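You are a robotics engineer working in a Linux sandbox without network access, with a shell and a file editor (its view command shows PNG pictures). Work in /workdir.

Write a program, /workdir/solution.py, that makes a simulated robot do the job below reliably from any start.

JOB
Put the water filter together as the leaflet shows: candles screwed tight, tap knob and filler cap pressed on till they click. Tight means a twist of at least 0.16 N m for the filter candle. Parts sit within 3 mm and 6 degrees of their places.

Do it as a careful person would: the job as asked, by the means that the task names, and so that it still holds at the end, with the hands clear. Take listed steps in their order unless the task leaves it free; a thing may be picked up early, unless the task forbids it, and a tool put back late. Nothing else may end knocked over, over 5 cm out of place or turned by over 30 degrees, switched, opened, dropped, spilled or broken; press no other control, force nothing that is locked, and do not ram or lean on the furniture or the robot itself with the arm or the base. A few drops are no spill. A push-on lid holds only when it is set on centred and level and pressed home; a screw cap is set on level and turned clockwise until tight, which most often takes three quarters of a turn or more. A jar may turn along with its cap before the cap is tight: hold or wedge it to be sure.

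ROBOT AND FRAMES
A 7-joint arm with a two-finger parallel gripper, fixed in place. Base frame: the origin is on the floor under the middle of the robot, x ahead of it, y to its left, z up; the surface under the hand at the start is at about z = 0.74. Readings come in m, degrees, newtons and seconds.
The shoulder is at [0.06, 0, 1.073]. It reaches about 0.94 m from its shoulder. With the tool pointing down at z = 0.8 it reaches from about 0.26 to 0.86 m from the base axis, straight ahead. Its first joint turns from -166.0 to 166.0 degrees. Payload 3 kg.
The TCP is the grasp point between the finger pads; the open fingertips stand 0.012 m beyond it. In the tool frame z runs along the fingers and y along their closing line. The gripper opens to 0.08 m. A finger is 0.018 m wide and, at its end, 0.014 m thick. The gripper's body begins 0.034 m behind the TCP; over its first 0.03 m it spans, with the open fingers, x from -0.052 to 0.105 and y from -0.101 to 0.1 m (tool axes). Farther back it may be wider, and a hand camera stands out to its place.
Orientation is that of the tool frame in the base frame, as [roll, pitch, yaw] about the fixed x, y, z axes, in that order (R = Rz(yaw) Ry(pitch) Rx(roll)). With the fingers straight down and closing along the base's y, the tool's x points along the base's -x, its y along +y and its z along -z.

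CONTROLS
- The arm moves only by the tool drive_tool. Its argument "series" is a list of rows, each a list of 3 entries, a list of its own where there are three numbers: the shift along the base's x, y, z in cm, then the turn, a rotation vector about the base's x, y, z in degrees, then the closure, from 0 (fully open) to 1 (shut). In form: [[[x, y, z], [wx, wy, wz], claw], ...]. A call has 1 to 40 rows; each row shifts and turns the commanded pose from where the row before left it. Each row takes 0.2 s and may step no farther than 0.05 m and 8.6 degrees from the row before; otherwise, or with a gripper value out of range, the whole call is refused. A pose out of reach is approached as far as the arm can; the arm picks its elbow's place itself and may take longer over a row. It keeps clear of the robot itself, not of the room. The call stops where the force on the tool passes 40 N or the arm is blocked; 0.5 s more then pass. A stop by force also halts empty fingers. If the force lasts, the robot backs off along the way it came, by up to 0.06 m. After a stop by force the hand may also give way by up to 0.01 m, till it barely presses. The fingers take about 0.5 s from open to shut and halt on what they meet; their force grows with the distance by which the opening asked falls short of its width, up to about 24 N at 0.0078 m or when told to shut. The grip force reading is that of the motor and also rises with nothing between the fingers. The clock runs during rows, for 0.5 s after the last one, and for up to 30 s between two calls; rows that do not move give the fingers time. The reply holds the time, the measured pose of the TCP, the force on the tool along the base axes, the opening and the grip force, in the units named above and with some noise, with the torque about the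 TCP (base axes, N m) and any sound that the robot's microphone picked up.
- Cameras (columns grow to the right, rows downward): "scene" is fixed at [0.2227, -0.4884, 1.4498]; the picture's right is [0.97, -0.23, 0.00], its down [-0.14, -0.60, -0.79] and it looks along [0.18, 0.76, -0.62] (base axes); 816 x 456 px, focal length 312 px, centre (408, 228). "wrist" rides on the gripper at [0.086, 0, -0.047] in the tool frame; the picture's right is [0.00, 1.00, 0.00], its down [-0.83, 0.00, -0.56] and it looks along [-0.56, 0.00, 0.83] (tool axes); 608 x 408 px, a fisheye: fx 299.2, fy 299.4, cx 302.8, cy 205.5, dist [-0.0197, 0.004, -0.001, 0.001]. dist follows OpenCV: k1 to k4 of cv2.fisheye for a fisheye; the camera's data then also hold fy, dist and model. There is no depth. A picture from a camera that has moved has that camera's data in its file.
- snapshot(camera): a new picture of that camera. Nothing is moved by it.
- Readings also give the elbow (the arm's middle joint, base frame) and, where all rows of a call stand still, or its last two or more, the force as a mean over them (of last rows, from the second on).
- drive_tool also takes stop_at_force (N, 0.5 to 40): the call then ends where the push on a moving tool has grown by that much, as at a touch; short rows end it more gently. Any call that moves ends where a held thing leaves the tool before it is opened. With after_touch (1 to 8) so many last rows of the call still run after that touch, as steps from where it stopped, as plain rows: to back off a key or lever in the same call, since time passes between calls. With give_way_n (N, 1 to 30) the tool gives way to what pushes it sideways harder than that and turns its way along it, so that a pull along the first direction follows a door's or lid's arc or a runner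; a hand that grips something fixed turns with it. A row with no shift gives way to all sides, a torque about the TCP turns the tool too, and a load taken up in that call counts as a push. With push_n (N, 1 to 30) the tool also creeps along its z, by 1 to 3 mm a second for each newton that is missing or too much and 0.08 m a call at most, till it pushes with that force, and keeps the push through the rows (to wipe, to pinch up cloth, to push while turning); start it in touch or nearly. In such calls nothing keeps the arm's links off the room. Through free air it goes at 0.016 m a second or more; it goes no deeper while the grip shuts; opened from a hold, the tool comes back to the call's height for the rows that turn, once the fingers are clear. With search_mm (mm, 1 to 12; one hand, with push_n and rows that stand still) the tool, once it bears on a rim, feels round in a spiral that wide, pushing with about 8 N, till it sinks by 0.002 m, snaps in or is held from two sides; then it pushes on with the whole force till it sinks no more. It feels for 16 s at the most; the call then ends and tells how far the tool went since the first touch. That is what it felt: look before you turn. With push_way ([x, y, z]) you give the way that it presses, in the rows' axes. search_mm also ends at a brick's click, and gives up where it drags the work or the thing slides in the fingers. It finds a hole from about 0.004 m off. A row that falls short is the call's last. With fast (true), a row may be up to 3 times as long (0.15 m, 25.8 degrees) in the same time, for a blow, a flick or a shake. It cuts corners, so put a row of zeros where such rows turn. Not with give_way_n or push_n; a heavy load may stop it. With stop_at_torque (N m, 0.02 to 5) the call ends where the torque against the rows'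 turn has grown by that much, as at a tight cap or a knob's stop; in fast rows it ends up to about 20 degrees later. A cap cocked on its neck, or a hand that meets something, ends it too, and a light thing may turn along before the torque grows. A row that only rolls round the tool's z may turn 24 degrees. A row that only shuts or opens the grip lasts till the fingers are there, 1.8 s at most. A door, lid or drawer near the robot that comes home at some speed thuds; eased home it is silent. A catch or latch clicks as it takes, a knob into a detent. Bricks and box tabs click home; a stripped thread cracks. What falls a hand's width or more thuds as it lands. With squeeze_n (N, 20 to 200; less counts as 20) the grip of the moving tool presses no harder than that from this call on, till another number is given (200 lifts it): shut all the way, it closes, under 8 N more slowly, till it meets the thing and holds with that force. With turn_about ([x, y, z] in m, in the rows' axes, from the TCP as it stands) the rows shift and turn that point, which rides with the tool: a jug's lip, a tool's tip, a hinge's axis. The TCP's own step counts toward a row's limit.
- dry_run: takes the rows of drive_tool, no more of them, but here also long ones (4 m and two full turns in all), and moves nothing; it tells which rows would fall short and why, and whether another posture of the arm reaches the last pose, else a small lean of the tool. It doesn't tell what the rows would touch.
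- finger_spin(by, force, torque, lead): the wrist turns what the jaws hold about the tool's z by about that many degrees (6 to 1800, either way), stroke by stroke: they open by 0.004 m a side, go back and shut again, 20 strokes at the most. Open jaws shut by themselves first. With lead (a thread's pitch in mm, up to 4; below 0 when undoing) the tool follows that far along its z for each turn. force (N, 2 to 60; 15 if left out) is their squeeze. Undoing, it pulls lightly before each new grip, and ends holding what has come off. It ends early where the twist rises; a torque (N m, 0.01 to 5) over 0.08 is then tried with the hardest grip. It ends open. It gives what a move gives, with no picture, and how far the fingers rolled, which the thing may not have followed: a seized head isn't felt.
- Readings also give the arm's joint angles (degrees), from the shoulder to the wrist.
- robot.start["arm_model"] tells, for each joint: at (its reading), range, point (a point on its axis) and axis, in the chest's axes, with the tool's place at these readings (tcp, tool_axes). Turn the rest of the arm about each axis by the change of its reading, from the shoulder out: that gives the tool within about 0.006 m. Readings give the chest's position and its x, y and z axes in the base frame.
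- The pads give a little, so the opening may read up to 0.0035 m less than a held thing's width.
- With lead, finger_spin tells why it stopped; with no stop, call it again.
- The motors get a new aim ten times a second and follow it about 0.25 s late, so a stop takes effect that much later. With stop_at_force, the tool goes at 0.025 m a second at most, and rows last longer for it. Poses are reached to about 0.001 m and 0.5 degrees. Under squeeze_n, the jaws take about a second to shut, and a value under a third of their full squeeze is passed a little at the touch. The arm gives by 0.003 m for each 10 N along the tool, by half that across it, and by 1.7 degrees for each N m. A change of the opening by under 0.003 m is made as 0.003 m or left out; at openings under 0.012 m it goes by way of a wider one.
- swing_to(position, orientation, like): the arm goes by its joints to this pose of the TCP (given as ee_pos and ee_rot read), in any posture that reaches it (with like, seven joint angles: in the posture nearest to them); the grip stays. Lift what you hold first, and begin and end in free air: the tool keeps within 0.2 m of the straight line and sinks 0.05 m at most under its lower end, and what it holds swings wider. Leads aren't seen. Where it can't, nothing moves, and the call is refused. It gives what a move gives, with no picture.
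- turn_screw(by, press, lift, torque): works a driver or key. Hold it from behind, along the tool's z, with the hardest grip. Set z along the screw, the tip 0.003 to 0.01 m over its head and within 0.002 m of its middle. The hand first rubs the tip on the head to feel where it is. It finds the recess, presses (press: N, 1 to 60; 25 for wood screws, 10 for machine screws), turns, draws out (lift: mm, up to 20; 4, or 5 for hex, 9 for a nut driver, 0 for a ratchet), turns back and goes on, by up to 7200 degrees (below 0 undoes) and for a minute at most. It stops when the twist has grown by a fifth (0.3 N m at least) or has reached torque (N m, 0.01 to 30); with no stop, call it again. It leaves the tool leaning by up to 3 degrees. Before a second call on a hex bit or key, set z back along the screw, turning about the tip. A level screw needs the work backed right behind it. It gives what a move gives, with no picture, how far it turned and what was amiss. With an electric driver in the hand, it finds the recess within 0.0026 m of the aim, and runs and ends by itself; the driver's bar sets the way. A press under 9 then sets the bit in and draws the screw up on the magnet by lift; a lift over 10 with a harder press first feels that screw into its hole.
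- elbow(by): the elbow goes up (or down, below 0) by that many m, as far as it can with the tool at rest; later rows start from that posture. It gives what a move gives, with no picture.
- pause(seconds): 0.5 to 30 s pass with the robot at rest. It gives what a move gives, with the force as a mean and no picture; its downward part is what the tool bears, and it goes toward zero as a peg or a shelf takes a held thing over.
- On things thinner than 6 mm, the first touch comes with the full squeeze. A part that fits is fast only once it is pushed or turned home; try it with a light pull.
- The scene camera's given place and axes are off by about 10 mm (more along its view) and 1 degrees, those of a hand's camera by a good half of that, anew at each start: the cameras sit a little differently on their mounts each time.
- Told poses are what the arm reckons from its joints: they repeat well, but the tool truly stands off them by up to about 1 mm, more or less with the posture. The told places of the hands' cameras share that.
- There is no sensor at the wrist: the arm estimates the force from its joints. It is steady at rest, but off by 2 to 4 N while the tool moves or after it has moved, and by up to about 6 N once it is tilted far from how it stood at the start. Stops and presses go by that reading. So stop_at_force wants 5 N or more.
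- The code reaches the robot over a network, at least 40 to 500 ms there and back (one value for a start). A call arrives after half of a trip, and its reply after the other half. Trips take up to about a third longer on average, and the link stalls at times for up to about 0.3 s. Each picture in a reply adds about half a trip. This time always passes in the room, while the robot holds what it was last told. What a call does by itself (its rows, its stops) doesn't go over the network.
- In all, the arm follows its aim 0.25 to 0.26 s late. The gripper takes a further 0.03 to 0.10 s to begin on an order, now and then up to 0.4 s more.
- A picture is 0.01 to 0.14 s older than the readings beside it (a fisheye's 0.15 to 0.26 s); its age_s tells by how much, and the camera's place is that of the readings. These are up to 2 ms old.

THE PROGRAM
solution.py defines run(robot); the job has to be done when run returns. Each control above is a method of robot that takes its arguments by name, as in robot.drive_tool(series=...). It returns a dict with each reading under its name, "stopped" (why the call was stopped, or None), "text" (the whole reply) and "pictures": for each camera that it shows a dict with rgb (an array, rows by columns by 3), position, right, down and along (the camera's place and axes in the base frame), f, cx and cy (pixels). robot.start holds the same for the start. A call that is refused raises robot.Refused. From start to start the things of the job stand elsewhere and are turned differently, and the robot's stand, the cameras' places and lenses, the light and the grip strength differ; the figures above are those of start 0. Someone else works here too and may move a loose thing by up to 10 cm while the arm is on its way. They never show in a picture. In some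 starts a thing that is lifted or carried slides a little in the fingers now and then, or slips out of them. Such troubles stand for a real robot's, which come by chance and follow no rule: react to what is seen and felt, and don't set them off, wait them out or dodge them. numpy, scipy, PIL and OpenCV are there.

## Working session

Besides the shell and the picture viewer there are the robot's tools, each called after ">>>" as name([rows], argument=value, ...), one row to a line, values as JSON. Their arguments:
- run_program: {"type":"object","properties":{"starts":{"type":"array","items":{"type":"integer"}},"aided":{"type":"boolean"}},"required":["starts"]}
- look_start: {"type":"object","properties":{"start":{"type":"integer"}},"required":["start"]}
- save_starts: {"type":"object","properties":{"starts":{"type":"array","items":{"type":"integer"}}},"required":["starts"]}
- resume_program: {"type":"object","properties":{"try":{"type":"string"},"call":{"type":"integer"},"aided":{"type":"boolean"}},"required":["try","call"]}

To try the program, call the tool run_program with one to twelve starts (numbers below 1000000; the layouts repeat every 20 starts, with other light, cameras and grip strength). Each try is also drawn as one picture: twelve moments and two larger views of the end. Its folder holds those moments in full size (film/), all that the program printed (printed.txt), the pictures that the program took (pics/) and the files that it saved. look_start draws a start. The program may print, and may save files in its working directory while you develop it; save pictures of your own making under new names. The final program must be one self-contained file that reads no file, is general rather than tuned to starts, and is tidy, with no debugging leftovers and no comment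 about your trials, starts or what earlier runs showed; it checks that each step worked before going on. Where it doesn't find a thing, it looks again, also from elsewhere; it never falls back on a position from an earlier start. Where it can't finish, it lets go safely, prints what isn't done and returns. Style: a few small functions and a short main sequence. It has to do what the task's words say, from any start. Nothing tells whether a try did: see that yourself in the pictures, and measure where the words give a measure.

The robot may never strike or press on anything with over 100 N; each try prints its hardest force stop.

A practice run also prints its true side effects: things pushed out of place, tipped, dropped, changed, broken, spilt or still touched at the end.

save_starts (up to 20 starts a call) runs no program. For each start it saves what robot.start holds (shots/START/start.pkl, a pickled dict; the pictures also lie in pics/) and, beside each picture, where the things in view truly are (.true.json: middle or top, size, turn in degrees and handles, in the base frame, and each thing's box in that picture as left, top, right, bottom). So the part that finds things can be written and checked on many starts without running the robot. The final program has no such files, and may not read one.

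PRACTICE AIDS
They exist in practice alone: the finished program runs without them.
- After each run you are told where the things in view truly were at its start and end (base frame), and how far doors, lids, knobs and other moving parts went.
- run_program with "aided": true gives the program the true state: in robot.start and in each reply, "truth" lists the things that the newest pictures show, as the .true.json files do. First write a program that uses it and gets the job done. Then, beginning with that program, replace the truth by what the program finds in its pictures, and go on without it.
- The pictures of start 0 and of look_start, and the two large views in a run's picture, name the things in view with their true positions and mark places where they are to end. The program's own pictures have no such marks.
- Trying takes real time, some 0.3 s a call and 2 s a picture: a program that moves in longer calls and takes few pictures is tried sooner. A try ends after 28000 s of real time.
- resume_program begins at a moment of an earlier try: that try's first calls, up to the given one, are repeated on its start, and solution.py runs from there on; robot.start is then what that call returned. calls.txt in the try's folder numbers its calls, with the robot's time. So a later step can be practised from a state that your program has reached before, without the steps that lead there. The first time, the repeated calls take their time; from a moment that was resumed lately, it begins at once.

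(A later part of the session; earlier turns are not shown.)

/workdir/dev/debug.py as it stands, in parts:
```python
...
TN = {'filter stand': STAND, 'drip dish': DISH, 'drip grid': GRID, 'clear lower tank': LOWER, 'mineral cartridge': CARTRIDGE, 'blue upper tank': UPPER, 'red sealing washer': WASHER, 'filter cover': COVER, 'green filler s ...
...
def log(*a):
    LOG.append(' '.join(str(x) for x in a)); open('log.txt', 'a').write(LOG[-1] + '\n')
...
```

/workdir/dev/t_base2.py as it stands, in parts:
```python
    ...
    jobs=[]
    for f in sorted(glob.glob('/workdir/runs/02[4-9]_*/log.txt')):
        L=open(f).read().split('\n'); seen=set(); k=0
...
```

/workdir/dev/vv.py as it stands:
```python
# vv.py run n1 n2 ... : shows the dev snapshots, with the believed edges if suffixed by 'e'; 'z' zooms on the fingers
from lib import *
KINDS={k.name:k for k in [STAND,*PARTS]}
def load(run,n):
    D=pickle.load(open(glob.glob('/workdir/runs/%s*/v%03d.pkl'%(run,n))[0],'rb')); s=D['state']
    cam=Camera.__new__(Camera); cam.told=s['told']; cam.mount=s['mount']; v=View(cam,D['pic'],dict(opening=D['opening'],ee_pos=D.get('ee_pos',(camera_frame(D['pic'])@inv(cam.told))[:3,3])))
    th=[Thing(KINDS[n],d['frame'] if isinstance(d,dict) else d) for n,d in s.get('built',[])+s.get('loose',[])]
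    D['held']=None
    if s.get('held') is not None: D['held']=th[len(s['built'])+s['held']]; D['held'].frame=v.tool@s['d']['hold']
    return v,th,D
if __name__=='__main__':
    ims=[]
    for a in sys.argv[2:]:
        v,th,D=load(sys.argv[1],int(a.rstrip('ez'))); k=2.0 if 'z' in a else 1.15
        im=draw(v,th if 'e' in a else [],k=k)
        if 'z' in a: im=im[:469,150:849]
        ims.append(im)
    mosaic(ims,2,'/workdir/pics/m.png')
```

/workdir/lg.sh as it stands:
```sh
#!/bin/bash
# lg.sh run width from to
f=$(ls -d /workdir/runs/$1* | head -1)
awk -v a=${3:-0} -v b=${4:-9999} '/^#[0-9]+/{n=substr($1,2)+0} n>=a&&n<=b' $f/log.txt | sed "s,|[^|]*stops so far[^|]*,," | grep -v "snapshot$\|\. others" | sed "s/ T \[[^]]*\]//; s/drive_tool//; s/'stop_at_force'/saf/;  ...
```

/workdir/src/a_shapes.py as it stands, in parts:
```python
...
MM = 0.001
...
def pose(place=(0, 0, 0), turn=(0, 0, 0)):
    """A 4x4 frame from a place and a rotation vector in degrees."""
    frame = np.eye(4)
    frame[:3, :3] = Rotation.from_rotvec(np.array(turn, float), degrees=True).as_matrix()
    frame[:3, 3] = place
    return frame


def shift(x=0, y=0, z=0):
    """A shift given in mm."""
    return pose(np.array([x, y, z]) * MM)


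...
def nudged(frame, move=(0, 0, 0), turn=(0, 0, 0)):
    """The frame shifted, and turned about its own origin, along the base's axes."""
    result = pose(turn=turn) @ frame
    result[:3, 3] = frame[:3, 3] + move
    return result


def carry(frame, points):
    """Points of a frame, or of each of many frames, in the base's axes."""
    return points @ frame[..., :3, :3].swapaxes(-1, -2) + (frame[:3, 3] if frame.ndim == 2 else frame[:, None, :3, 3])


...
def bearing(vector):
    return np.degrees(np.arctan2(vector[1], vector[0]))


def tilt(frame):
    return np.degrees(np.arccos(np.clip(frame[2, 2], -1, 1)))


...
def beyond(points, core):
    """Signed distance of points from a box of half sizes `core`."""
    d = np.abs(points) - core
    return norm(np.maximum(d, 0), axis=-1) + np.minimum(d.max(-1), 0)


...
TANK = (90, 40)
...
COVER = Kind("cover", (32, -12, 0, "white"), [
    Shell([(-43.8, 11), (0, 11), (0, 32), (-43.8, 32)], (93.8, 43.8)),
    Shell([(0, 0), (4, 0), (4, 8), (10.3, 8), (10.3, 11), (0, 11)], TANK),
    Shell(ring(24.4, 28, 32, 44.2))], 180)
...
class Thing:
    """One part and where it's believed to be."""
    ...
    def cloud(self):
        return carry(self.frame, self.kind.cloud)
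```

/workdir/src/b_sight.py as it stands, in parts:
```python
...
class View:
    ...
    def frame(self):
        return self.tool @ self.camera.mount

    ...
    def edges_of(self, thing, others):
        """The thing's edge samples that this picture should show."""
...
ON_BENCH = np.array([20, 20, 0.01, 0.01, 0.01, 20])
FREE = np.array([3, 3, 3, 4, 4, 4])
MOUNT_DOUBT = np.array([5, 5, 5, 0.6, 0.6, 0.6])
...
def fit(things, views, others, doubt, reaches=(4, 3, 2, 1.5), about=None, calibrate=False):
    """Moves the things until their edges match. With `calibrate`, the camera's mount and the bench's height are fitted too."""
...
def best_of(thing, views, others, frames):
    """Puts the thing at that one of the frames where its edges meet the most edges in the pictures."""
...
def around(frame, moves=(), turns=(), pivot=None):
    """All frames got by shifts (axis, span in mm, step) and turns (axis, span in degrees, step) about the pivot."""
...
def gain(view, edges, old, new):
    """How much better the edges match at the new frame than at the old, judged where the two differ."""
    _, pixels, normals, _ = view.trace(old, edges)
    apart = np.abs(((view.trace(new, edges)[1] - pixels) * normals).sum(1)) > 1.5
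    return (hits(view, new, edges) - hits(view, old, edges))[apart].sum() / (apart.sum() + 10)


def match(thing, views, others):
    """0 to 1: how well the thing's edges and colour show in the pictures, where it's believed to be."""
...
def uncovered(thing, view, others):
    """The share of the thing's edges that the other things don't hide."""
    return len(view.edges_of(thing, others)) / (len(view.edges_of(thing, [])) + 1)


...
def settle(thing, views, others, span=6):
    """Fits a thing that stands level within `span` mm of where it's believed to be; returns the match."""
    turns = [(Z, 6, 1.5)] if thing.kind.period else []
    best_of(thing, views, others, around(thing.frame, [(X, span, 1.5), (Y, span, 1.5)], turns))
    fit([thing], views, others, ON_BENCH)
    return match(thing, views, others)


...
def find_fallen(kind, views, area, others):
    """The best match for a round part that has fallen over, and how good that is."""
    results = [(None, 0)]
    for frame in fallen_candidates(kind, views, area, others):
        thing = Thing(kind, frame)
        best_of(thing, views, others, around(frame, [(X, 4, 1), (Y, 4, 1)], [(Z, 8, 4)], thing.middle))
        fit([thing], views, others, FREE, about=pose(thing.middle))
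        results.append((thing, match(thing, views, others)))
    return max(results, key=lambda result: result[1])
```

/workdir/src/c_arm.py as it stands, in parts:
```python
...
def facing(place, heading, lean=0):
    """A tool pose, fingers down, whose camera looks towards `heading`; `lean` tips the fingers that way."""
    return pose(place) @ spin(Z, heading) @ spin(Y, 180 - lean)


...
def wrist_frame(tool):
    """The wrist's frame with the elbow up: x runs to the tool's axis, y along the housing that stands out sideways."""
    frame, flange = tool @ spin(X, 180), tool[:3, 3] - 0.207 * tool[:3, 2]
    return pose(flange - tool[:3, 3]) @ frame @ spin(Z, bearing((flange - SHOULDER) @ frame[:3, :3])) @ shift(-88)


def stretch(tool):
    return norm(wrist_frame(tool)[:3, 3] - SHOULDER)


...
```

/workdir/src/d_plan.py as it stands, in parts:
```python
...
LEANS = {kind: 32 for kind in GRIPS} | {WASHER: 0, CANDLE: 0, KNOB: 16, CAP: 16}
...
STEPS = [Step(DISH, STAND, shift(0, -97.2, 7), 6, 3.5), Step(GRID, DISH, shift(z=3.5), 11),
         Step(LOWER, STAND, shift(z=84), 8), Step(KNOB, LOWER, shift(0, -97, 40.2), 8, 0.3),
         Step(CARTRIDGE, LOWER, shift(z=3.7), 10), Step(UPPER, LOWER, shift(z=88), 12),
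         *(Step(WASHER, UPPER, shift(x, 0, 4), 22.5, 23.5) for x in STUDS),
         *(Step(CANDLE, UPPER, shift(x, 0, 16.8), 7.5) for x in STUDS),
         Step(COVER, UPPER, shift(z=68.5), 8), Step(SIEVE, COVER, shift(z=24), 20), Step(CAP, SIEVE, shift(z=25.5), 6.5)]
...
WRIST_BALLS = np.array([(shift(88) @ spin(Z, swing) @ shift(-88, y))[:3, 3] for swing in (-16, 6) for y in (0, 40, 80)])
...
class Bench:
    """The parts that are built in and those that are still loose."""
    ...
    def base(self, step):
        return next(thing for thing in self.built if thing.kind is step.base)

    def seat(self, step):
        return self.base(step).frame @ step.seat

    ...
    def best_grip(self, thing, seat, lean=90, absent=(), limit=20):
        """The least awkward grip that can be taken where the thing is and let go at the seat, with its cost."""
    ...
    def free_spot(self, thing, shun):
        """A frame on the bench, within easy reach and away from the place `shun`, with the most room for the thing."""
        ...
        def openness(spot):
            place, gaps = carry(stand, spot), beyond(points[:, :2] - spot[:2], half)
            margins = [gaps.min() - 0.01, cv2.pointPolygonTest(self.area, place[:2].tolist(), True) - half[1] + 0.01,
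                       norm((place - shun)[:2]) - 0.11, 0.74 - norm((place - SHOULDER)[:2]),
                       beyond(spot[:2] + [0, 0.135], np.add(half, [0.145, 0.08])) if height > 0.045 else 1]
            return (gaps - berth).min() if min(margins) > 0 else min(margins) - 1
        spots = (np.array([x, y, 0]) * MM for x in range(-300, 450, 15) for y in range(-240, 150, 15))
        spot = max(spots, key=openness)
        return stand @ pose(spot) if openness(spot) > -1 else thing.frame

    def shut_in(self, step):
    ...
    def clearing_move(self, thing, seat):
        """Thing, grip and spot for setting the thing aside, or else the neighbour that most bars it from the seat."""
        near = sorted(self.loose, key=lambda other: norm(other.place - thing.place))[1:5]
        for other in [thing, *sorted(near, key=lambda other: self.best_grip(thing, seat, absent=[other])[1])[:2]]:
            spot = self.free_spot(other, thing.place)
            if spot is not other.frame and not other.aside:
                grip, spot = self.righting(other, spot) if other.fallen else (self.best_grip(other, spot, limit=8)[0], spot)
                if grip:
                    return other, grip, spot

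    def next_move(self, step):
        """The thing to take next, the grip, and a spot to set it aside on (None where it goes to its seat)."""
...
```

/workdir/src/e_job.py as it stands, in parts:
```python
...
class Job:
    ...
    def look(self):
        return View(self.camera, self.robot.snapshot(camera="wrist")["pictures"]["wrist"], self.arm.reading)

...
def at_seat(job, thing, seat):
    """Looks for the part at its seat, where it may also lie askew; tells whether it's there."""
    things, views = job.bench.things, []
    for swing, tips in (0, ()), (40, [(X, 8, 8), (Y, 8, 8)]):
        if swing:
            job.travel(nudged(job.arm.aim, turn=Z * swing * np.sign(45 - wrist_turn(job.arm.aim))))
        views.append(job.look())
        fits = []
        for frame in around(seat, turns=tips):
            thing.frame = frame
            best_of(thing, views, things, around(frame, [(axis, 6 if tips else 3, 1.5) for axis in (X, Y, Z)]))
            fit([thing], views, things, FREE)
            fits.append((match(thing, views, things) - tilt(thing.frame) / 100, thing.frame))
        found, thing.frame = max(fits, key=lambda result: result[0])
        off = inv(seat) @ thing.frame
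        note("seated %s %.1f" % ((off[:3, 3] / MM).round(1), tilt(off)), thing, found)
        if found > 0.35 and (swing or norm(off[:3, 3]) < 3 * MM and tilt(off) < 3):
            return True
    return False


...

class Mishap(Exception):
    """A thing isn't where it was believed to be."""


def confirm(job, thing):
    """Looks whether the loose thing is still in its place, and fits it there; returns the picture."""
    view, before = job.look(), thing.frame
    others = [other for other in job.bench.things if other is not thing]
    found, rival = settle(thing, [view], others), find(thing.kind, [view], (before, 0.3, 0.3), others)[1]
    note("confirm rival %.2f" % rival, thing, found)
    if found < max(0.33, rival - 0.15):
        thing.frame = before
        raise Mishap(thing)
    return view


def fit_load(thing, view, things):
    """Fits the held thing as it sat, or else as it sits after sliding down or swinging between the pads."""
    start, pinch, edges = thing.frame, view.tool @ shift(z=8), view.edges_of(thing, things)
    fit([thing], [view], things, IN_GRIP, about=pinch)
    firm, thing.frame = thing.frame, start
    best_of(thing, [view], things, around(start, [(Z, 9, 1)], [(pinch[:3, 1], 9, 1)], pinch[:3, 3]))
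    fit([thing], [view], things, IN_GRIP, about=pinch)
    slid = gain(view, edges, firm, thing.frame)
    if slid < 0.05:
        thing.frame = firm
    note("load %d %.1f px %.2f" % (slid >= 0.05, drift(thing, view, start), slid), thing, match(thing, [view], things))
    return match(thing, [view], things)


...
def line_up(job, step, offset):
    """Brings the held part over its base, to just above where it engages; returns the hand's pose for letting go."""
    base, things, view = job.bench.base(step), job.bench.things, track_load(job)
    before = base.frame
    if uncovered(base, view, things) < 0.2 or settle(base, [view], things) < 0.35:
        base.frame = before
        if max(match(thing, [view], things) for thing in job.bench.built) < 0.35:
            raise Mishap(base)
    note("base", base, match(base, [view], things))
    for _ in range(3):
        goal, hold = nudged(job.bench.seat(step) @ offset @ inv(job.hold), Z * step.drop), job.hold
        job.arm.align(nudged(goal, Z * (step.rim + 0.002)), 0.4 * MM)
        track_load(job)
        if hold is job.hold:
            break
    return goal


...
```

```bash
cd /workdir; for r in 024_start29 026_start51 029_start54 029_start57; do echo "-- $r"; awk '/checkpoint 12/{p=1} /checkpoint 13/{p=0} p' runs/$r/log.txt | grep "^   \. \(load\|base\|in \|joint\|TRUE\)" | sed -E 's/ +/ /g; s/\[ /[/g; s/ \]/]/g; s/cover //' | head -12 | cut -c1-150; done
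```

```text
-- 024_start29
 . joint m0.47 S [312.5 74.5 0.] up [0. -0.] yaw 3.4 H [10.5 -2. 46.8] err [0.9 -1.7 0.2] tilt 0
 . joint m0.43 S [312.5 74.9 0.] up [0. -0.] yaw 3.4 H [10. -1.4 46.8] err [0.2 -1.7 0.2] tilt 0
 . load 0 2.2 px m0.62 S [311. 73.4 30.6] up [0.1 0.5] yaw 3.4 H [10.5 0.4 45.4] err [-1.1 -1.2 1.9] tilt 0
 . load 0 0.7 px m0.62 S [-0.1 0. 277.9] up [-0.4 0.] yaw 0.8 H [10.8 0.3 45.] err [-0.7 -0.7 1.1] tilt 1
 . base tank m0.76 S [-1. -0.7 172.] up [0. -0.] yaw 0.3 H [40.9 2.7 146.5] err [0.5 0. 0.1] tilt 0
 . load 0 0.8 px m0.64 S [-0.4 -0.8 250.6] up [-0.5 0.] yaw 0.3 H [10.9 0.3 44.9] err [-1.5 -0.4 1.8] tilt 1
 . in [0.4 -0.3 5.4] m0.00 S [-0.5 -0.3 245.9] up [-0.3 -0.1] yaw 0.4 H [10.5 0.4 45.4] err [-1.1 -0.3 1.2] tilt 1
 . load 0 0.9 px m0.63 S [-0.9 -0.9 276.1] up [-0.1 0.2] yaw 0.3 H [10.9 0.2 44.9] err [-0.5 -1. 1.4] tilt 0
 . base tank m0.76 S [-1.1 0.6 172.] up [0. -0.] yaw 0.3 H [38.9 0.4 145.2] err [0.8 0.1 0.1] tilt 0
 . load 0 1.0 px m0.65 S [-1.1 0.1 251.] up [-0.1 0.3] yaw 0.3 H [11. 0.2 44.9] err [-0.6 -0.8 1.3] tilt 0
 . in [0.1 0.3 5.] m0.00 S [-1.6 0.7 245.6] up [0.2 0.] yaw 0.5 H [10.5 0.4 45.4] err [-0.1 -0.4 0.8] tilt 0
 . load 0 1.2 px m0.63 S [-1.5 0.1 276.] up [-0.2 0.5] yaw 0.3 H [11.1 0.2 44.9] err [-1.5 -0.4 1.2] tilt 0
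-- 026_start51
 . joint m0.78 S [312.7 63.3 -0.] up [0. -0.] yaw 7.6 H [10. 0.2 45.6] err [0.1 -1.6 0.9] tilt 0
 . load 0 0.4 px 0.00 m0.69 S [311.9 64. 29.4] up [0.1 0.1] yaw 7.7 H [9.8 0.1 45.8] err [0.1 -0.5 0.3] tilt 0
 . TRUE SLIDE filter [162.2 6.6 287.7] tilt 0 at [0.711 0.329 0.762]
 . joint m0.84 S [309.9 -34.1 -0.] up [-0. 0.] yaw 15.3 H [0. -0.8 47.] err [0.3 -0.5 0.9] tilt 0
 . load 0 0.8 px 0.00 m0.73 S [309.9 -34.2 29.9] up [0.3 -0.1] yaw 15.3 H [-0. -0.1 47.3] err [0.3 -0.7 0.8] tilt 0
 . load 0 0.5 px 0.00 m0.84 S [-4.3 -0.1 276.4] up [0.1 0.5] yaw 0.3 H [0.1 0.1 47.2] err [0.3 -0.2 1.3] tilt 0
 . base tank m0.89 S [-1.3 0.4 172.] up [-0. -0.] yaw -0.7 H [0. -3.4 151.6] err [0.7 -0.1 0.8] tilt 0
 . load 0 0.6 px 0.00 m0.47 S [-1.2 0.6 250.2] up [-0.1 0.2] yaw -0.7 H [-0.3 0.1 47.4] err [0.9 -0. 1.1] tilt 0
 . in [0.9 0.3 6.1] m0.00 S [-0.7 1.4 246.6] up [-0.3 -0.1] yaw -0.6 H [-0.1 -0.1 47.3] err [0.7 -0.8 1.5] tilt 3
 . load 0 3.8 px 0.01 m0.43 S [-2.4 0.7 275.8] up [1.6 -1.6] yaw -0.7 H [-0.9 0.5 46.8] err [0.1 -1. 1.7] tilt 3
 . base tank m0.89 S [-1. 0. 172.] up [-0. -0.] yaw -0.9 H [-1.1 -0.2 150.6] err [0.6 -0.6 0.8] tilt 0
 . load 0 1.1 px 0.00 m0.46 S [-1.4 -0.7 250.7] up [0.8 -0.2] yaw -0.8 H [-0.4 0.7 46.3] err [-0.1 -2.1 1.6] tilt 1
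-- 029_start54
 . joint m0.77 S [321.2 44.4 0.] up [-0. -0.] yaw -6.8 H [4.8 0.1 46.7] err [-0.5 -0.1 -0.3] tilt 0
 . load 0 1.4 px 0.00 m0.73 S [321.5 44.4 29.8] up [0.3 -0.2] yaw -6.9 H [5.3 0.1 46.8] err [-0.1 -0.5 -0.5] tilt 0
 . load 0 0.7 px 0.00 m0.67 S [0.6 -0.3 276.9] up [-0. 0.4] yaw 0.7 H [5.5 0.1 46.6] err [-0.7 -0.1 -0.5] tilt 0
 . base tank m0.83 S [-3. 0.6 172.] up [-0. -0.] yaw -0.8 H [17.6 2.6 150.9] err [-2.8 3. -0.4] tilt 0
 . load 0 0.9 px 0.00 m0.68 S [-2.5 0.1 250.6] up [-0.6 0.3] yaw -0.8 H [5.7 0. 46.5] err [-0.8 -0.4 0.2] tilt 1
 . in [-0.1 -0.2 4.5] m0.00 S [-3.3 0.3 245.] up [0.5 0.] yaw -0.7 H [5.4 0.1 46.8] err [-0. -1. -1.3] tilt 2
 . in [-0.3 0. 3.4] m0.00 S [-3.7 0.5 243.9] up [0.6 -0.1] yaw -0.6 H [5.4 0.1 46.8] err [-0.2 -0.7 -1.4] tilt 2
 . load 0 4.4 px -0.06 m0.53 S [-3.6 -0.1 276.5] up [2.4 -0.] yaw -0.5 H [5.4 1.2 45.7] err [-1. -1.7 0.1] tilt 2
 . base tank m0.90 S [-0.1 0.2 172.] up [-0. -0.] yaw -0.7 H [22.4 -2.6 148.7] err [-1. 0.7 -0.4] tilt 0
 . load 0 0.5 px 0.00 m0.53 S [-0.6 0.7 250.7] up [0.4 -0.3] yaw -0.9 H [5.2 1.3 45.7] err [-0.9 -0.7 0.4] tilt 0
 . in [0.5 0.2 6.3] m0.00 S [-0.2 0.8 246.9] up [0.5 -0.1] yaw -0.7 H [5.4 1.2 45.7] err [-0.6 -2. 0.5] tilt 2
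 . load 0 2.5 px 0.00 m0.52 S [-1. 1.2 275.3] up [0.5 -1.2] yaw -0.7 H [4.2 1.1 45.8] err [-1.1 -1.5 -0.1] tilt 1
-- 029_start57
 . joint m0.75 S [250.9 89.5 0.] up [-0. -0.] yaw 6.3 H [14.7 0.9 45.6] err [-0.7 -0. -0.2] tilt 0
 . load 0 1.3 px 0.00 m0.68 S [251.3 89. 29.8] up [0.2 0.3] yaw 6.4 H [15.5 0.3 45.1] err [0.3 -0.6 -0.4] tilt 0
 . load 1 1.2 px 0.13 m0.34 S [-1.7 -2. 275.4] up [0.6 0.2] yaw 0.8 H [15.7 0.4 45.3] err [-0.8 -1.1 0.1] tilt 0
 . base tank m0.79 S [-1.5 -0.5 172.] up [-0. -0.] yaw -0.2 H [57.1 -0.5 140.] err [-0.8 0.9 -0.3] tilt 0
 . load 1 14.9 px 0.05 m0.26 S [-5.2 5.5 248.1] up [4.9 -7.7] yaw 0.1 H [10.3 0.4 50.2] err [1.1 2.4 -2.4] tilt 0
 . TRUE SLIDE filter [-2. -0.4 0.7] tilt 3 at [0.514 0.573 1.015]
 . load 1 4.7 px 0.09 m0.35 S [-0.6 -2.3 253.2] up [-0.8 1.3] yaw -0.2 H [11.6 0.3 47.2] err [-0.3 -1.4 -0.1] tilt 3
 . load 0 1.1 px 0.00 m0.39 S [-1.3 -1.1 250.5] up [0.2 -0.3] yaw -0.2 H [11.8 0.3 46.9] err [-1.1 -1.8 0.3] tilt 1
 . in [-0.2 -0.3 7.2] m0.00 S [-1.6 -1. 247.7] up [0.2 0.1] yaw -0.2 H [11.6 0.2 47.2] err [-0.1 -1.4 -0.5] tilt 0
 . load 0 1.5 px -0.00 m0.34 S [-1.4 -0.8 275.9] up [-0.5 0.4] yaw -0.1 H [11.7 0.3 46.3] err [-1. -2.1 0.6] tilt 1
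 . base tank m0.80 S [-1.5 -0.5 172.] up [-0. -0.] yaw -0.2 H [40.7 1.4 146.1] err [-0.8 0.9 -0.3] tilt 0
 . load 1 3.0 px 0.06 m0.34 S [-2.2 0.5 250.5] up [1.1 -1.8] yaw -0.1 H [10.5 0.4 47.4] err [-0.8 -1.6 -0.7] tilt 0
```

```bash
cd /workdir/dev; python3 vv.py 029_start57 610e 610; ls ../runs/026_start51/v30* ../runs/026_start51/v31* | xargs -n1 basename | tr '\n' ' '; cp ../pics/m.png ../pics/m1.png; python3 vv.py 026_start51 307e 309e; python3 -c "
import cv2,numpy as np
cv2.imwrite('/workdir/pics/m.png',np.vstack([cv2.imread('/workdir/pics/m1.png'),cv2.imread('/workdir/pics/m.png')]))"
```

```text
v300.pkl v302.pkl v305.pkl v307.pkl v311.pkl v314.pkl v316.pkl v319.pkl Traceback (most recent call last):
  File "/workdir/dev/vv.py", line 14, in <module>
    v,th,D=load(sys.argv[1],int(a.rstrip('ez'))); k=2.0 if 'z' in a else 1.15
           ~~~~^^^^^^^^^^^^^^^^^^^^^^^^^^^^^^^^^
  File "/workdir/dev/vv.py", line 5, in load
    D=pickle.load(open(glob.glob('/workdir/runs/%s*/v%03d.pkl'%(run,n))[0],'rb')); s=D['state']
                       ~~~~~~~~~~~~~~~~~~~~~~~~~~~~~~~~~~~~~~~~~~~~~~~~^^^
IndexError: list index out of range
```

View /workdir/pics/m.png

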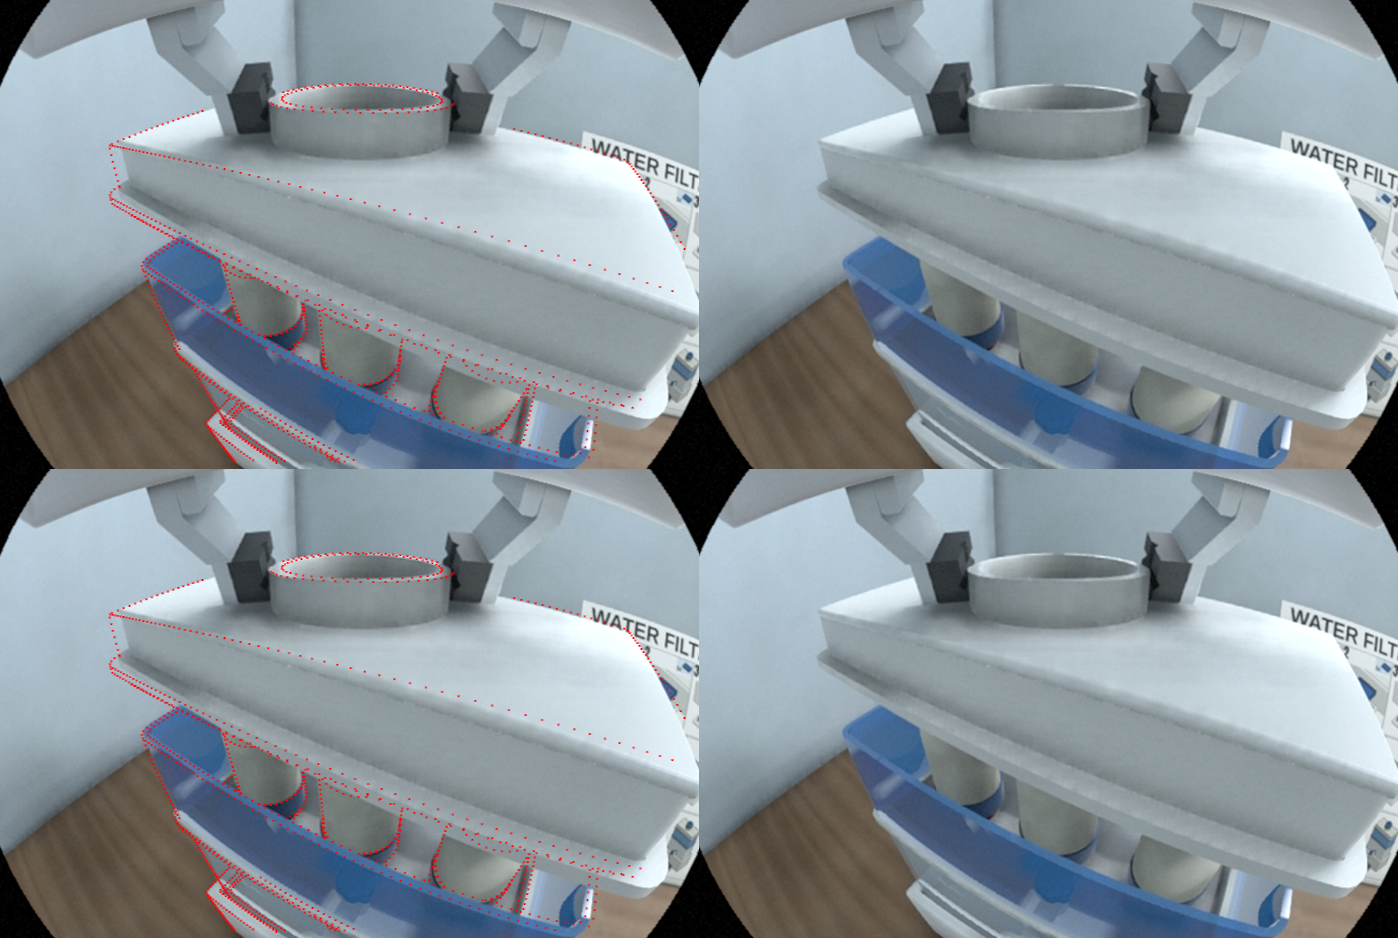

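```bash
cd /workdir/dev; cat > t_cov.py <<'E'
from vv import *
import multiprocessing as mp
np.set_printoptions(suppress=True,linewidth=200,precision=1)
IN_GRIP = np.array([1, 0.05, 1, 1, 2, 0.1])
def fit_load(thing, view, things, free):
    start, pinch, edges = thing.frame, view.tool @ shift(z=8), view.edges_of(thing, things)
    doubt=IN_GRIP+np.array([0,0,0,0,0,free])
    fit([thing], [view], things, doubt, about=pinch)
    firm, thing.frame = thing.frame, start
    best_of(thing, [view], things, around(start, [(Z, 9, 1)], [(pinch[:3, 1], 9, 1),(Z,6*(free>0),1)], pinch[:3, 3]))
    fit([thing], [view], things, doubt, about=pinch)
    slid = gain(view, edges, firm, thing.frame)
    if slid < 0.05: thing.frame = firm
    return match(thing, [view], things),slid
def work(a):
    run,n=a; v,th,D=load(run,n); t=D['held']; s=t.frame; out=[]
    T=[q for q in D['truth'] if TN.get(q['name']) is t.kind][0]
    for free in 0,1,2:
        t.frame=s; m,g=fit_load(t,v,th,free); mid=carry(t.frame,t.kind.box.mean(0))
        out.append([*((mid-T['centre'])@t.frame[:3,:3]/MM)[:2],(bearing(t.frame[:3,0])-T['yaw']+90)%180-90,m*10])
    return run,n,np.array(out)
if __name__=='__main__':
    jobs=[]
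    for f in sorted(glob.glob('/workdir/runs/02[4-9]_*/log.txt')):
        L=open(f).read().split('\n'); k=0; c=0
        for i,l in enumerate(L):
            if 'checkpoint' in l: k=int(l.split()[2])
            if '. load' in l and ' cover ' in l and k==12 and c<4:
                c+=1; j=i
                while not L[j].startswith('#'): j-=1
                jobs.append((f.split('/')[-2],int(L[j].split()[0][1:])))
    R=mp.Pool().map(work,jobs); A=np.array([r[2] for r in R])
    print(len(A)); print(np.abs(A).mean(0).round(2).tolist()); print(np.percentile(np.abs(A),90,0))
    for r in R:
        if np.abs(r[2][0]-r[2][2]).max()>0.9: print(r[0],r[1],*r[2])
E
time python3 t_cov.py
```

```text
76
[[0.53, 0.59, 0.45, 6.64], [0.55, 0.54, 0.28, 6.88], [0.55, 0.55, 0.28, 6.89]]
[[1.1 1.3 0.7 7.4]
 [1.2 1.1 0.5 7.4]
 [1.2 1.1 0.5 7.4]]
024_start33 310 [-0.7 -0.5  0.9  5.3] [-0.7 -0.6  0.3  6.7] [-0.7 -0.6  0.2  6.7]
026_start42 324 [0.6 0.1 0.6 6.3] [0.6 0.2 0.2 7.3] [0.5 0.2 0.2 7.3]
026_start51 311 [0.6 0.6 2.3 4.7] [0.6 0.6 0.5 7.5] [0.6 0.6 0.5 7.7]
029_start54 397 [ 0.5 -1.9  0.5  5.3] [ 0.2 -1.3 -0.3  6.9] [ 0.2 -1.3 -0.3  6.9]
029_start57 610 [ 0.2 -1.4  3.8  3.4] [ 0.6 -1.5  0.1  6.6] [ 0.6 -1.5  0.1  6.7]
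029_start57 612 [-0.7  2.1  4.1  2.6] [ 1.2 -0.8  0.2  6.5] [ 1.2 -0.9  0.2  6.6]
029_start57 616 [ 0.7 -1.2  3.8  3.5] [ 0.8 -0.9  0.2  6.3] [ 0.8 -0.9  0.2  6.3]
real	0m15.746s
user	0m26.754s
sys	0m1.816s
```

```bash
cd /workdir; python3 - <<'E'
import re
p='src/e_job.py'; s=open(p).read()
s=s.replace('''    """Looks whether the loose thing is still in its place, and fits it there; returns the picture."""
    view, before = job.look(), thing.frame
    others = [other for other in job.bench.things if other is not thing]
''','''    """Looks whether the loose thing is still in its place, and fits it there; returns the picture."""
    view, before = job.look(), thing.frame
    others = [other for other in job.bench.things if other is not thing]
    if uncovered(thing, view, others) < 0.4:
        return view
''')
s=s.replace('''    fit([thing], [view], things, IN_GRIP, about=pinch)
    firm, thing.frame = thing.frame, start
    best_of(thing, [view], things, around(start, [(Z, 9, 1)], [(pinch[:3, 1], 9, 1)], pinch[:3, 3]))
    fit([thing], [view], things, IN_GRIP, about=pinch)
''','''    swivels = thing.kind is COVER  # it's held by its round neck
    doubt = np.array([1, 0.05, 1, 1, 2, 1 if swivels else 0.1])
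    fit([thing], [view], things, doubt, about=pinch)
    firm, thing.frame = thing.frame, start
    best_of(thing, [view], things, around(start, [(Z, 9, 1)], [(pinch[:3, 1], 9, 1), (Z, 8 * swivels, 1)], pinch[:3, 3]))
    fit([thing], [view], things, doubt, about=pinch)
''')
s=s.replace('''IN_GRIP = np.array([1, 0.05, 1, 1, 2, 0.1])


class Mishap''','''class Mishap''')
s=s.replace('''    if uncovered(base, view, things) < 0.2 or settle(base, [view], things) < 0.35:
        base.frame = before
        if max''','''    if uncovered(base, view, things) < 0.5 or settle(base, [view], things) < 0.35:
        base.frame = before
        fit([base], [view], things, STEADY)
        if max''')
open(p,'w').write(s)
p='src/b_sight.py'; s=open(p).read()
s=s.replace('''FREE = np''','''STEADY = np.array([0.3, 0.3, 0.01, 0.01, 0.01, 0.2])
FREE = np''')
open(p,'w').write(s)
E
cd dev; cat > t_room.py <<'E'
from vv import *
np.set_printoptions(suppress=True,linewidth=200,precision=0)
def state(run,k):
    s=pickle.load(open('/workdir/runs/%s/state%d.pkl'%(run,k),'rb'))
    def un(L):
        o=[]
        for n,d in L: t=Thing(KINDS[n],None); vars(t).update(d); o.append(t)
        return o
    B=Bench(un(s['built']),un(s['loose'])); vars(B).update(s['B']); return B
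def plot(B,extra=()):
    im=np.full((520,1000,3),255,'u1'); S=inv(B.built[0].frame); px=lambda p:np.int32(carry(S,p)[:,:2]/MM*[1,-1]+[450,220])
    for t in B.things:
        c=px(t.cloud()); im[c[:,1].clip(0,519),c[:,0].clip(0,999)]=(0,0,0) if t in B.built else (200,0,0) if t.aside else (0,0,200)
    cv2.polylines(im,[px(np.c_[B.area[:,0],np.zeros(len(B.area))])],True,(0,160,0))
    for e in extra: cv2.circle(im,tuple(px(e[None])[0].tolist()),6,(0,200,200),2)
    return im
if __name__=='__main__':
    ims=[]
    for a in sys.argv[1:]:
        run,k=a.split(':'); k=int(k); B=state(run,k); step=STEPS[k]; S=inv(B.built[0].frame); seat=nudged(B.seat(step),Z*step.drop); ex=[]
        print(a)
        for t in B.loose:
            spot=B.free_spot(t,t.place)
            if t.kind is step.kind or t.fallen: print('  ',t.kind.name,carry(S,t.place)/MM,'aside',t.aside,'tilt %.0f'%tilt(t.frame),'to seat %.1f'%B.best_grip(t,seat,LEANS[t.kind])[1],'spot',carry(S,spot[:3,3])/MM,'cost %.1f'%B.best_grip(t,spot)[1],'stretch %.3f'%stretch(facing(t.place,0))); ex.append(spot[:3,3])
        try: t,g,sp=B.next_move(step); print('  ->',t.kind.name,g.lean,None if sp is None else carry(S,sp[:3,3])/MM)
        except Trouble as e: print('  ->',e)
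        ims.append(plot(B,ex))
    cv2.imwrite('/workdir/pics/m.png',cv2.resize(np.vstack(ims),None,fx=.8,fy=.8,interpolation=cv2.INTER_AREA))
E
python3 t_room.py 029_start53:8 029_start53:11 029_start56:11
```

```text
029_start53:8
   sealing washer [257.  -9.  -0.] aside True tilt 0 to seat 20.0 spot [-105. -225.   -0.] cost 2.8 stretch 0.656
   filter candle [149. -81.  21.] aside False tilt 91 to seat 20.0 spot [ 300. -105.   -0.] cost 20.0 stretch 0.567
  -> filter candle 0 [390. -90.  -0.]
029_start53:11
   filter candle [149. -81.  21.] aside False tilt 91 to seat 20.0 spot [390. -90.  -0.] cost 20.0 stretch 0.567
  -> the hand has no room to take the filter candle
029_start56:11
   filter candle [255. -15.   0.] aside True tilt 0 to seat 20.0 spot [420. -75.   0.] cost 3.0 stretch 0.656
   tap knob [ 75. 267.  13.] aside False tilt 90 to seat 20.0 spot [ 435. -105.    0.] cost 20.0 stretch 0.912
  -> filler cap 0 [ 420. -105.    0.]
```

View /workdir/pics/m.png

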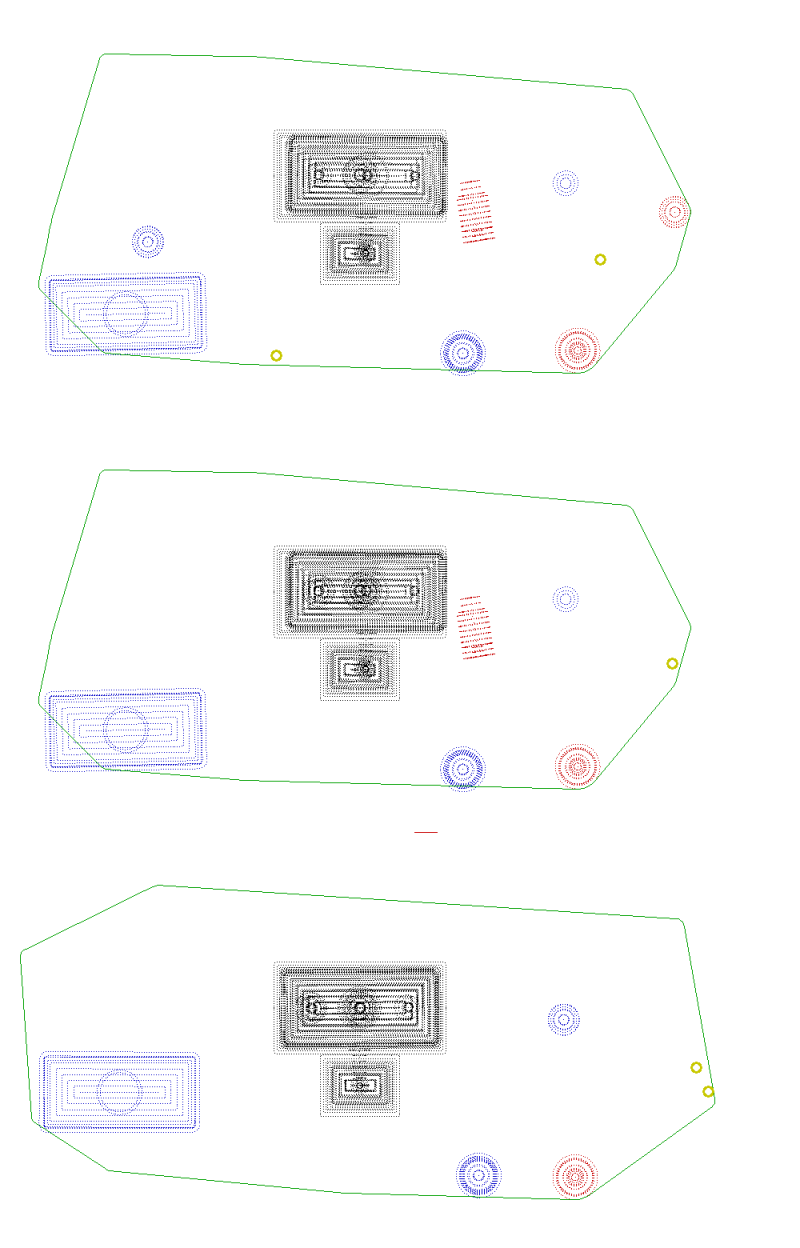

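```bash
cd /workdir; python3 - <<'E'
p='src/d_plan.py'; s=open(p).read()
s=s.replace('''            return (gaps - berth).min() if min(margins) > 0 else min(margins) - 1
        spots = (np.array([x, y, 0]) * MM for x in range(-300, 450, 15) for y in range(-240, 150, 15))
        spot = max(spots, key=openness)
        return stand @ pose(spot) if openness(spot) > -1 else thing.frame
''','''            return (gaps - berth).min() if min(margins) > 0 else -np.inf

        def clears_filter(spot):
            wrist = carry(inv(stand) @ wrist_frame(facing(carry(stand, spot), 0)), WRIST_BALLS)
            return LEANS[thing.kind] or beyond(wrist[:, :2], np.array(TANK) * MM).min() > 0.078
        spots = (np.array([x, y, 0]) * MM for x in range(-300, 450, 15) for y in range(-240, 150, 15))
        spot = next(filter(clears_filter, sorted(spots, key=openness, reverse=True)))
        return stand @ pose(spot) if openness(spot) > -np.inf else thing.frame
''')
s=s.replace('''            if spot is not other.frame and not other.aside:
''','''            if spot is not other.frame and (other is thing or not other.aside):
''')
open(p,'w').write(s)
p='src/e_job.py'; s=open(p).read()
s=s.replace('''        if found > 0.35 and (swing or norm''','''        if found > 0.35 and off[2, 3] > -4 * MM and (swing or norm''')
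open(p,'w').write(s)
E
cd dev; python3 t_room.py 029_start53:8 029_start56:11; grep -n "fallen.*knob" ../runs/029_start56/log.txt | cut -c1-140 | head; grep -B12 -m1 "fallen.*knob m0.75" ../runs/029_start56/log.txt | grep snapshot; grep -h "seated" ../runs/02[4-9]*/log.txt | sed -E 's/.*seated \[ *([-0-9.]+) +([-0-9.]+) +([-0-9.]+) *\] ([0-9.]+) ([a-z]+) m([-0-9.]+).*/\3 \5 \6/' | awk '$3>0.3&&$1<-2' | sort -n | head -20
```

```text
029_start53:8
   sealing washer [257.  -9.  -0.] aside True tilt 0 to seat 20.0 spot [-105. -225.   -0.] cost 2.8 stretch 0.656
   filter candle [149. -81.  21.] aside False tilt 91 to seat 20.0 spot [ 300. -105.   -0.] cost 20.0 stretch 0.567
  -> sealing washer 8 [-105. -225.   -0.]
029_start56:11
   filter candle [255. -15.   0.] aside True tilt 0 to seat 20.0 spot [420. -75.   0.] cost 3.0 stretch 0.656
   tap knob [ 75. 267.  13.] aside False tilt 90 to seat 20.0 spot [ 435. -105.    0.] cost 20.0 stretch 0.912
  -> filter candle 8 [420. -75.   0.]
172:   . fallen 90 knob m0.75 S [ 75.2 267.   12.5] up [ 47.3 -32.3] yaw 145.7 H [-315.6 -395.7  177.6] err [  5.7 508.9  -1.3] tilt 90
#102 snapshot
#105 snapshot
#107 snapshot
#111 snapshot
-7.5 cartridge 0.35
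-3.4 cartridge 0.37
-3. candle 0.70
-3. candle 0.71
-2.3 candle 0.56
-2.1 candle 0.71
-2.1 washer 0.84
```

```bash
cd /workdir; ./lg.sh 029_start56 150 100 150 | grep -v "^#" | cut -c1-150; ./lg.sh 029_start57 150 | grep "seated.*cartr"; grep -h "seated" runs/02[4-9]*/log.txt | sed -E 's/.*seated \[ *([-0-9.]+) +([-0-9.]+) +([-0-9.]+) *\] ([0-9.]+) ([a-z]+) m([-0-9.]+).*/\6 \5 \1 \2 \3 \4/' | awk '$1>0.25&&$1<0.5' | sort -n | tr '\n' '|'
```

```text
 . TRUE SLIDE blue tap knob [-47. 8.3 155.] tilt 90 at [0.753 0.189 0.753]
 . MISHAP knob m0.00 S [392.6 -110.9 159.3] up [0. -0.3] yaw 10.3 H [-0.7 0. 20.] err [-39.9 26.2 154.5] tilt 90
 . fallen 90 knob m0.75 S [75.2 267. 12.5] up [47.3 -32.3] yaw 145.7 H [-315.6 -395.7 177.6] err [5.7 508.9 -1.3] tilt 90
 . found tap knob knob m0.75 S [75.2 267. 12.5] up [47.3 -32.3] yaw 145.7 H [-315.6 -395.7 177.6] err [5.7 508.9 -1.3] tilt 90
 . confirm rival 0.00 cover m0.82 S [312.9 50.4 0.] up [-0. -0.] yaw 9.0 H [15.1 -0.3 121.4] err [-0.8 -0.5 -0.7] tilt 0
 . confirm rival 0.00 cover m0.58 S [314. 48.9 0.] up [-0. -0.] yaw 9.6 H [6.5 -1. 46.8] err [-1. -2.3 -0.7] tilt 0
 . joint cover m0.44 S [313.7 49.1 0.] up [-0. -0.] yaw 9.9 H [6.3 -0.7 46.8] err [-1.1 -1.9 -0.7] tilt 0
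 . load 0 1.7 px 0.00 cover m0.73 S [312.7 50.4 28.8] up [0.4 -0.2] yaw 9.2 H [5.2 0.3 47.7] err [0.2 -1.5 -1.9] tilt 0
 . load 0 0.4 px 0.00 cover m0.73 S [-297.8 -106.6 41.1] up [-0.5 0.5] yaw 0.6 H [5.3 0.2 47.7] err [1.1 -1.1 -1.6] tilt 1
 . confirm rival 0.85 cover m0.85 S [-300.4 -105.9 -0.] up [-0. -0.] yaw 0.1 H [12.2 0.7 96.5] err [-0.2 -1.1 -0.7] tilt 0
 . confirm rival 0.76 candle m0.76 S [193. -80.2 0.] up [-0. -0.] yaw 0.1 H [2.5 1.2 147.8] err [-1. -0.6 -0.8] tilt 0
 . confirm rival 0.69 candle m0.69 S [193.8 -80.5 0.] up [-0. -0.] yaw 0.1 H [0.8 0.4 72.6] err [-0.6 -1.4 -0.8] tilt 0
 . joint candle m0.68 S [193.4 -80.4 0.] up [-0. -0.] yaw 0.1 H [0.3 0.4 72.6] err [-0.8 -1. -0.8] tilt 0
 . load 0 1.1 px 0.00 candle m0.65 S [193.6 -80.7 30.] up [0.2 0.7] yaw 0.0 H [0.6 0.7 72.8] err [-0.5 -1.2 -0.8] tilt 0
 . load 0 0.3 px 0.00 candle m0.69 S [241. -134.2 39.4] up [0. -0.2] yaw -39.3 H [0.4 0.5 72.8] err [-0.4 -0.8 -0.4] tilt 1
 . confirm rival 0.73 candle m0.73 S [239.9 -134.4 -0.] up [-0. -0.] yaw -39.9 H [-0.3 1.5 122.9] err [-0.3 -1.1 -0.8] tilt 0
 . confirm rival 0.96 washer m0.96 S [152.7 -8. 0.] up [-0. -0.] yaw 0.1 H [27.6 0.4 100.2] err [-1.2 -1.1 -0.8] tilt 0
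 . confirm rival 0.90 washer m0.90 S [153.1 -7.8 0.] up [-0. -0.] yaw 0.1 H [1.2 -0.2 17.] err [-0.7 -1.3 -0.8] tilt 0
 . joint washer m0.94 S [152.9 -7.9 0.] up [-0. -0.] yaw 0.1 H [0.9 -0.1 17.1] err [-1. -1.2 -0.8] tilt 0
 . load 0 1.8 px 0.00 washer m0.82 S [153.2 -8. 30.8] up [-0.2 -0.3] yaw 0.2 H [0.5 -0. 16.5] err [-0.9 -0.5 -1.] tilt 1
 . load 0 0.1 px 0.00 washer m0.80 S [45.9 -224.7 39.6] up [-0.1 -0.4] yaw -42.2 H [0.5 -0. 16.5] err [-0.1 -0.3 -1.2] tilt 1
 . confirm rival 0.93 washer m0.93 S [46.2 -226.1 -0.] up [-0. -0.] yaw -42.9 H [15.7 0.2 63.2] err [0.1 -1.4 -0.8] tilt 0
 . seated [5.9 -1.2 -3.4] 0.4 cartridge m0.37 S [5.5 -1.9 84.3] up [-0.2 -0.4] yaw -0.0 H [7.9 -2.2 253.1] err [281.9 -171.1 100.4] tilt 90
 . seated [2.7 -4.1 -7.5] 2.8 cartridge m0.35 S [2.4 -4.8 80.2] up [0.5 -2.7] yaw -0.0 H [7.3 -3.2 257.2] err [276.9 -172.4 96.3] tilt 90
 . seated [2. -3.1 0.7] 0.4 cartridge m0.22 S [1.6 -3.8 88.4] up [-0.4 0.1] yaw -0.0 H [4.7 0.4 189.8] err [278. -169.3 104.6] tilt 90
 . seated [3.1 -4.3 -6.8] 10.7 cartridge m0.24 S [2.7 -5. 80.9] up [0.9 -10.6] yaw 0.1 H [7.9 -2.3 196.8] err [273.4 -176.7 96.4] tilt 90
 . seated [1.2 -0.3 0.9] 0.9 cartridge m0.64 S [1. -0.5 88.6] up [-0.9 0.2] yaw -0.3 H [2.4 -0.7 123.4] err [-0.3 -0.3 0.7] tilt 0
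0.35 cartridge 2.7 -4.1 -7.5 2.8|0.37 cartridge 5.9 -1.2 -3.4 0.4|0.45 washer 1. 1.2 0.8 1.1|0.47 washer 1.2 -1.2 1.9 0.6|0.49 washer 2.5 3.6 -1.5 1.1|
```

```bash
cd /workdir; python3 - <<'E'
p='src/b_sight.py'; s=open(p).read()
s=s.replace('''        results.append((thing, match(thing, views, others)))
''','''        if min(norm(thing.place - view.frame[:3, 3]) for view in views) < 0.4:
            results.append((thing, match(thing, views, others)))
''')
open(p,'w').write(s)
p='src/e_job.py'; s=open(p).read()
s=s.replace('''        if found > 0.35 and off[2, 3] > -4''','''        if found > 0.4 and off[2, 3] > -4''')
open(p,'w').write(s)
E
./build.sh dev ""
```

```text
(no output)
```

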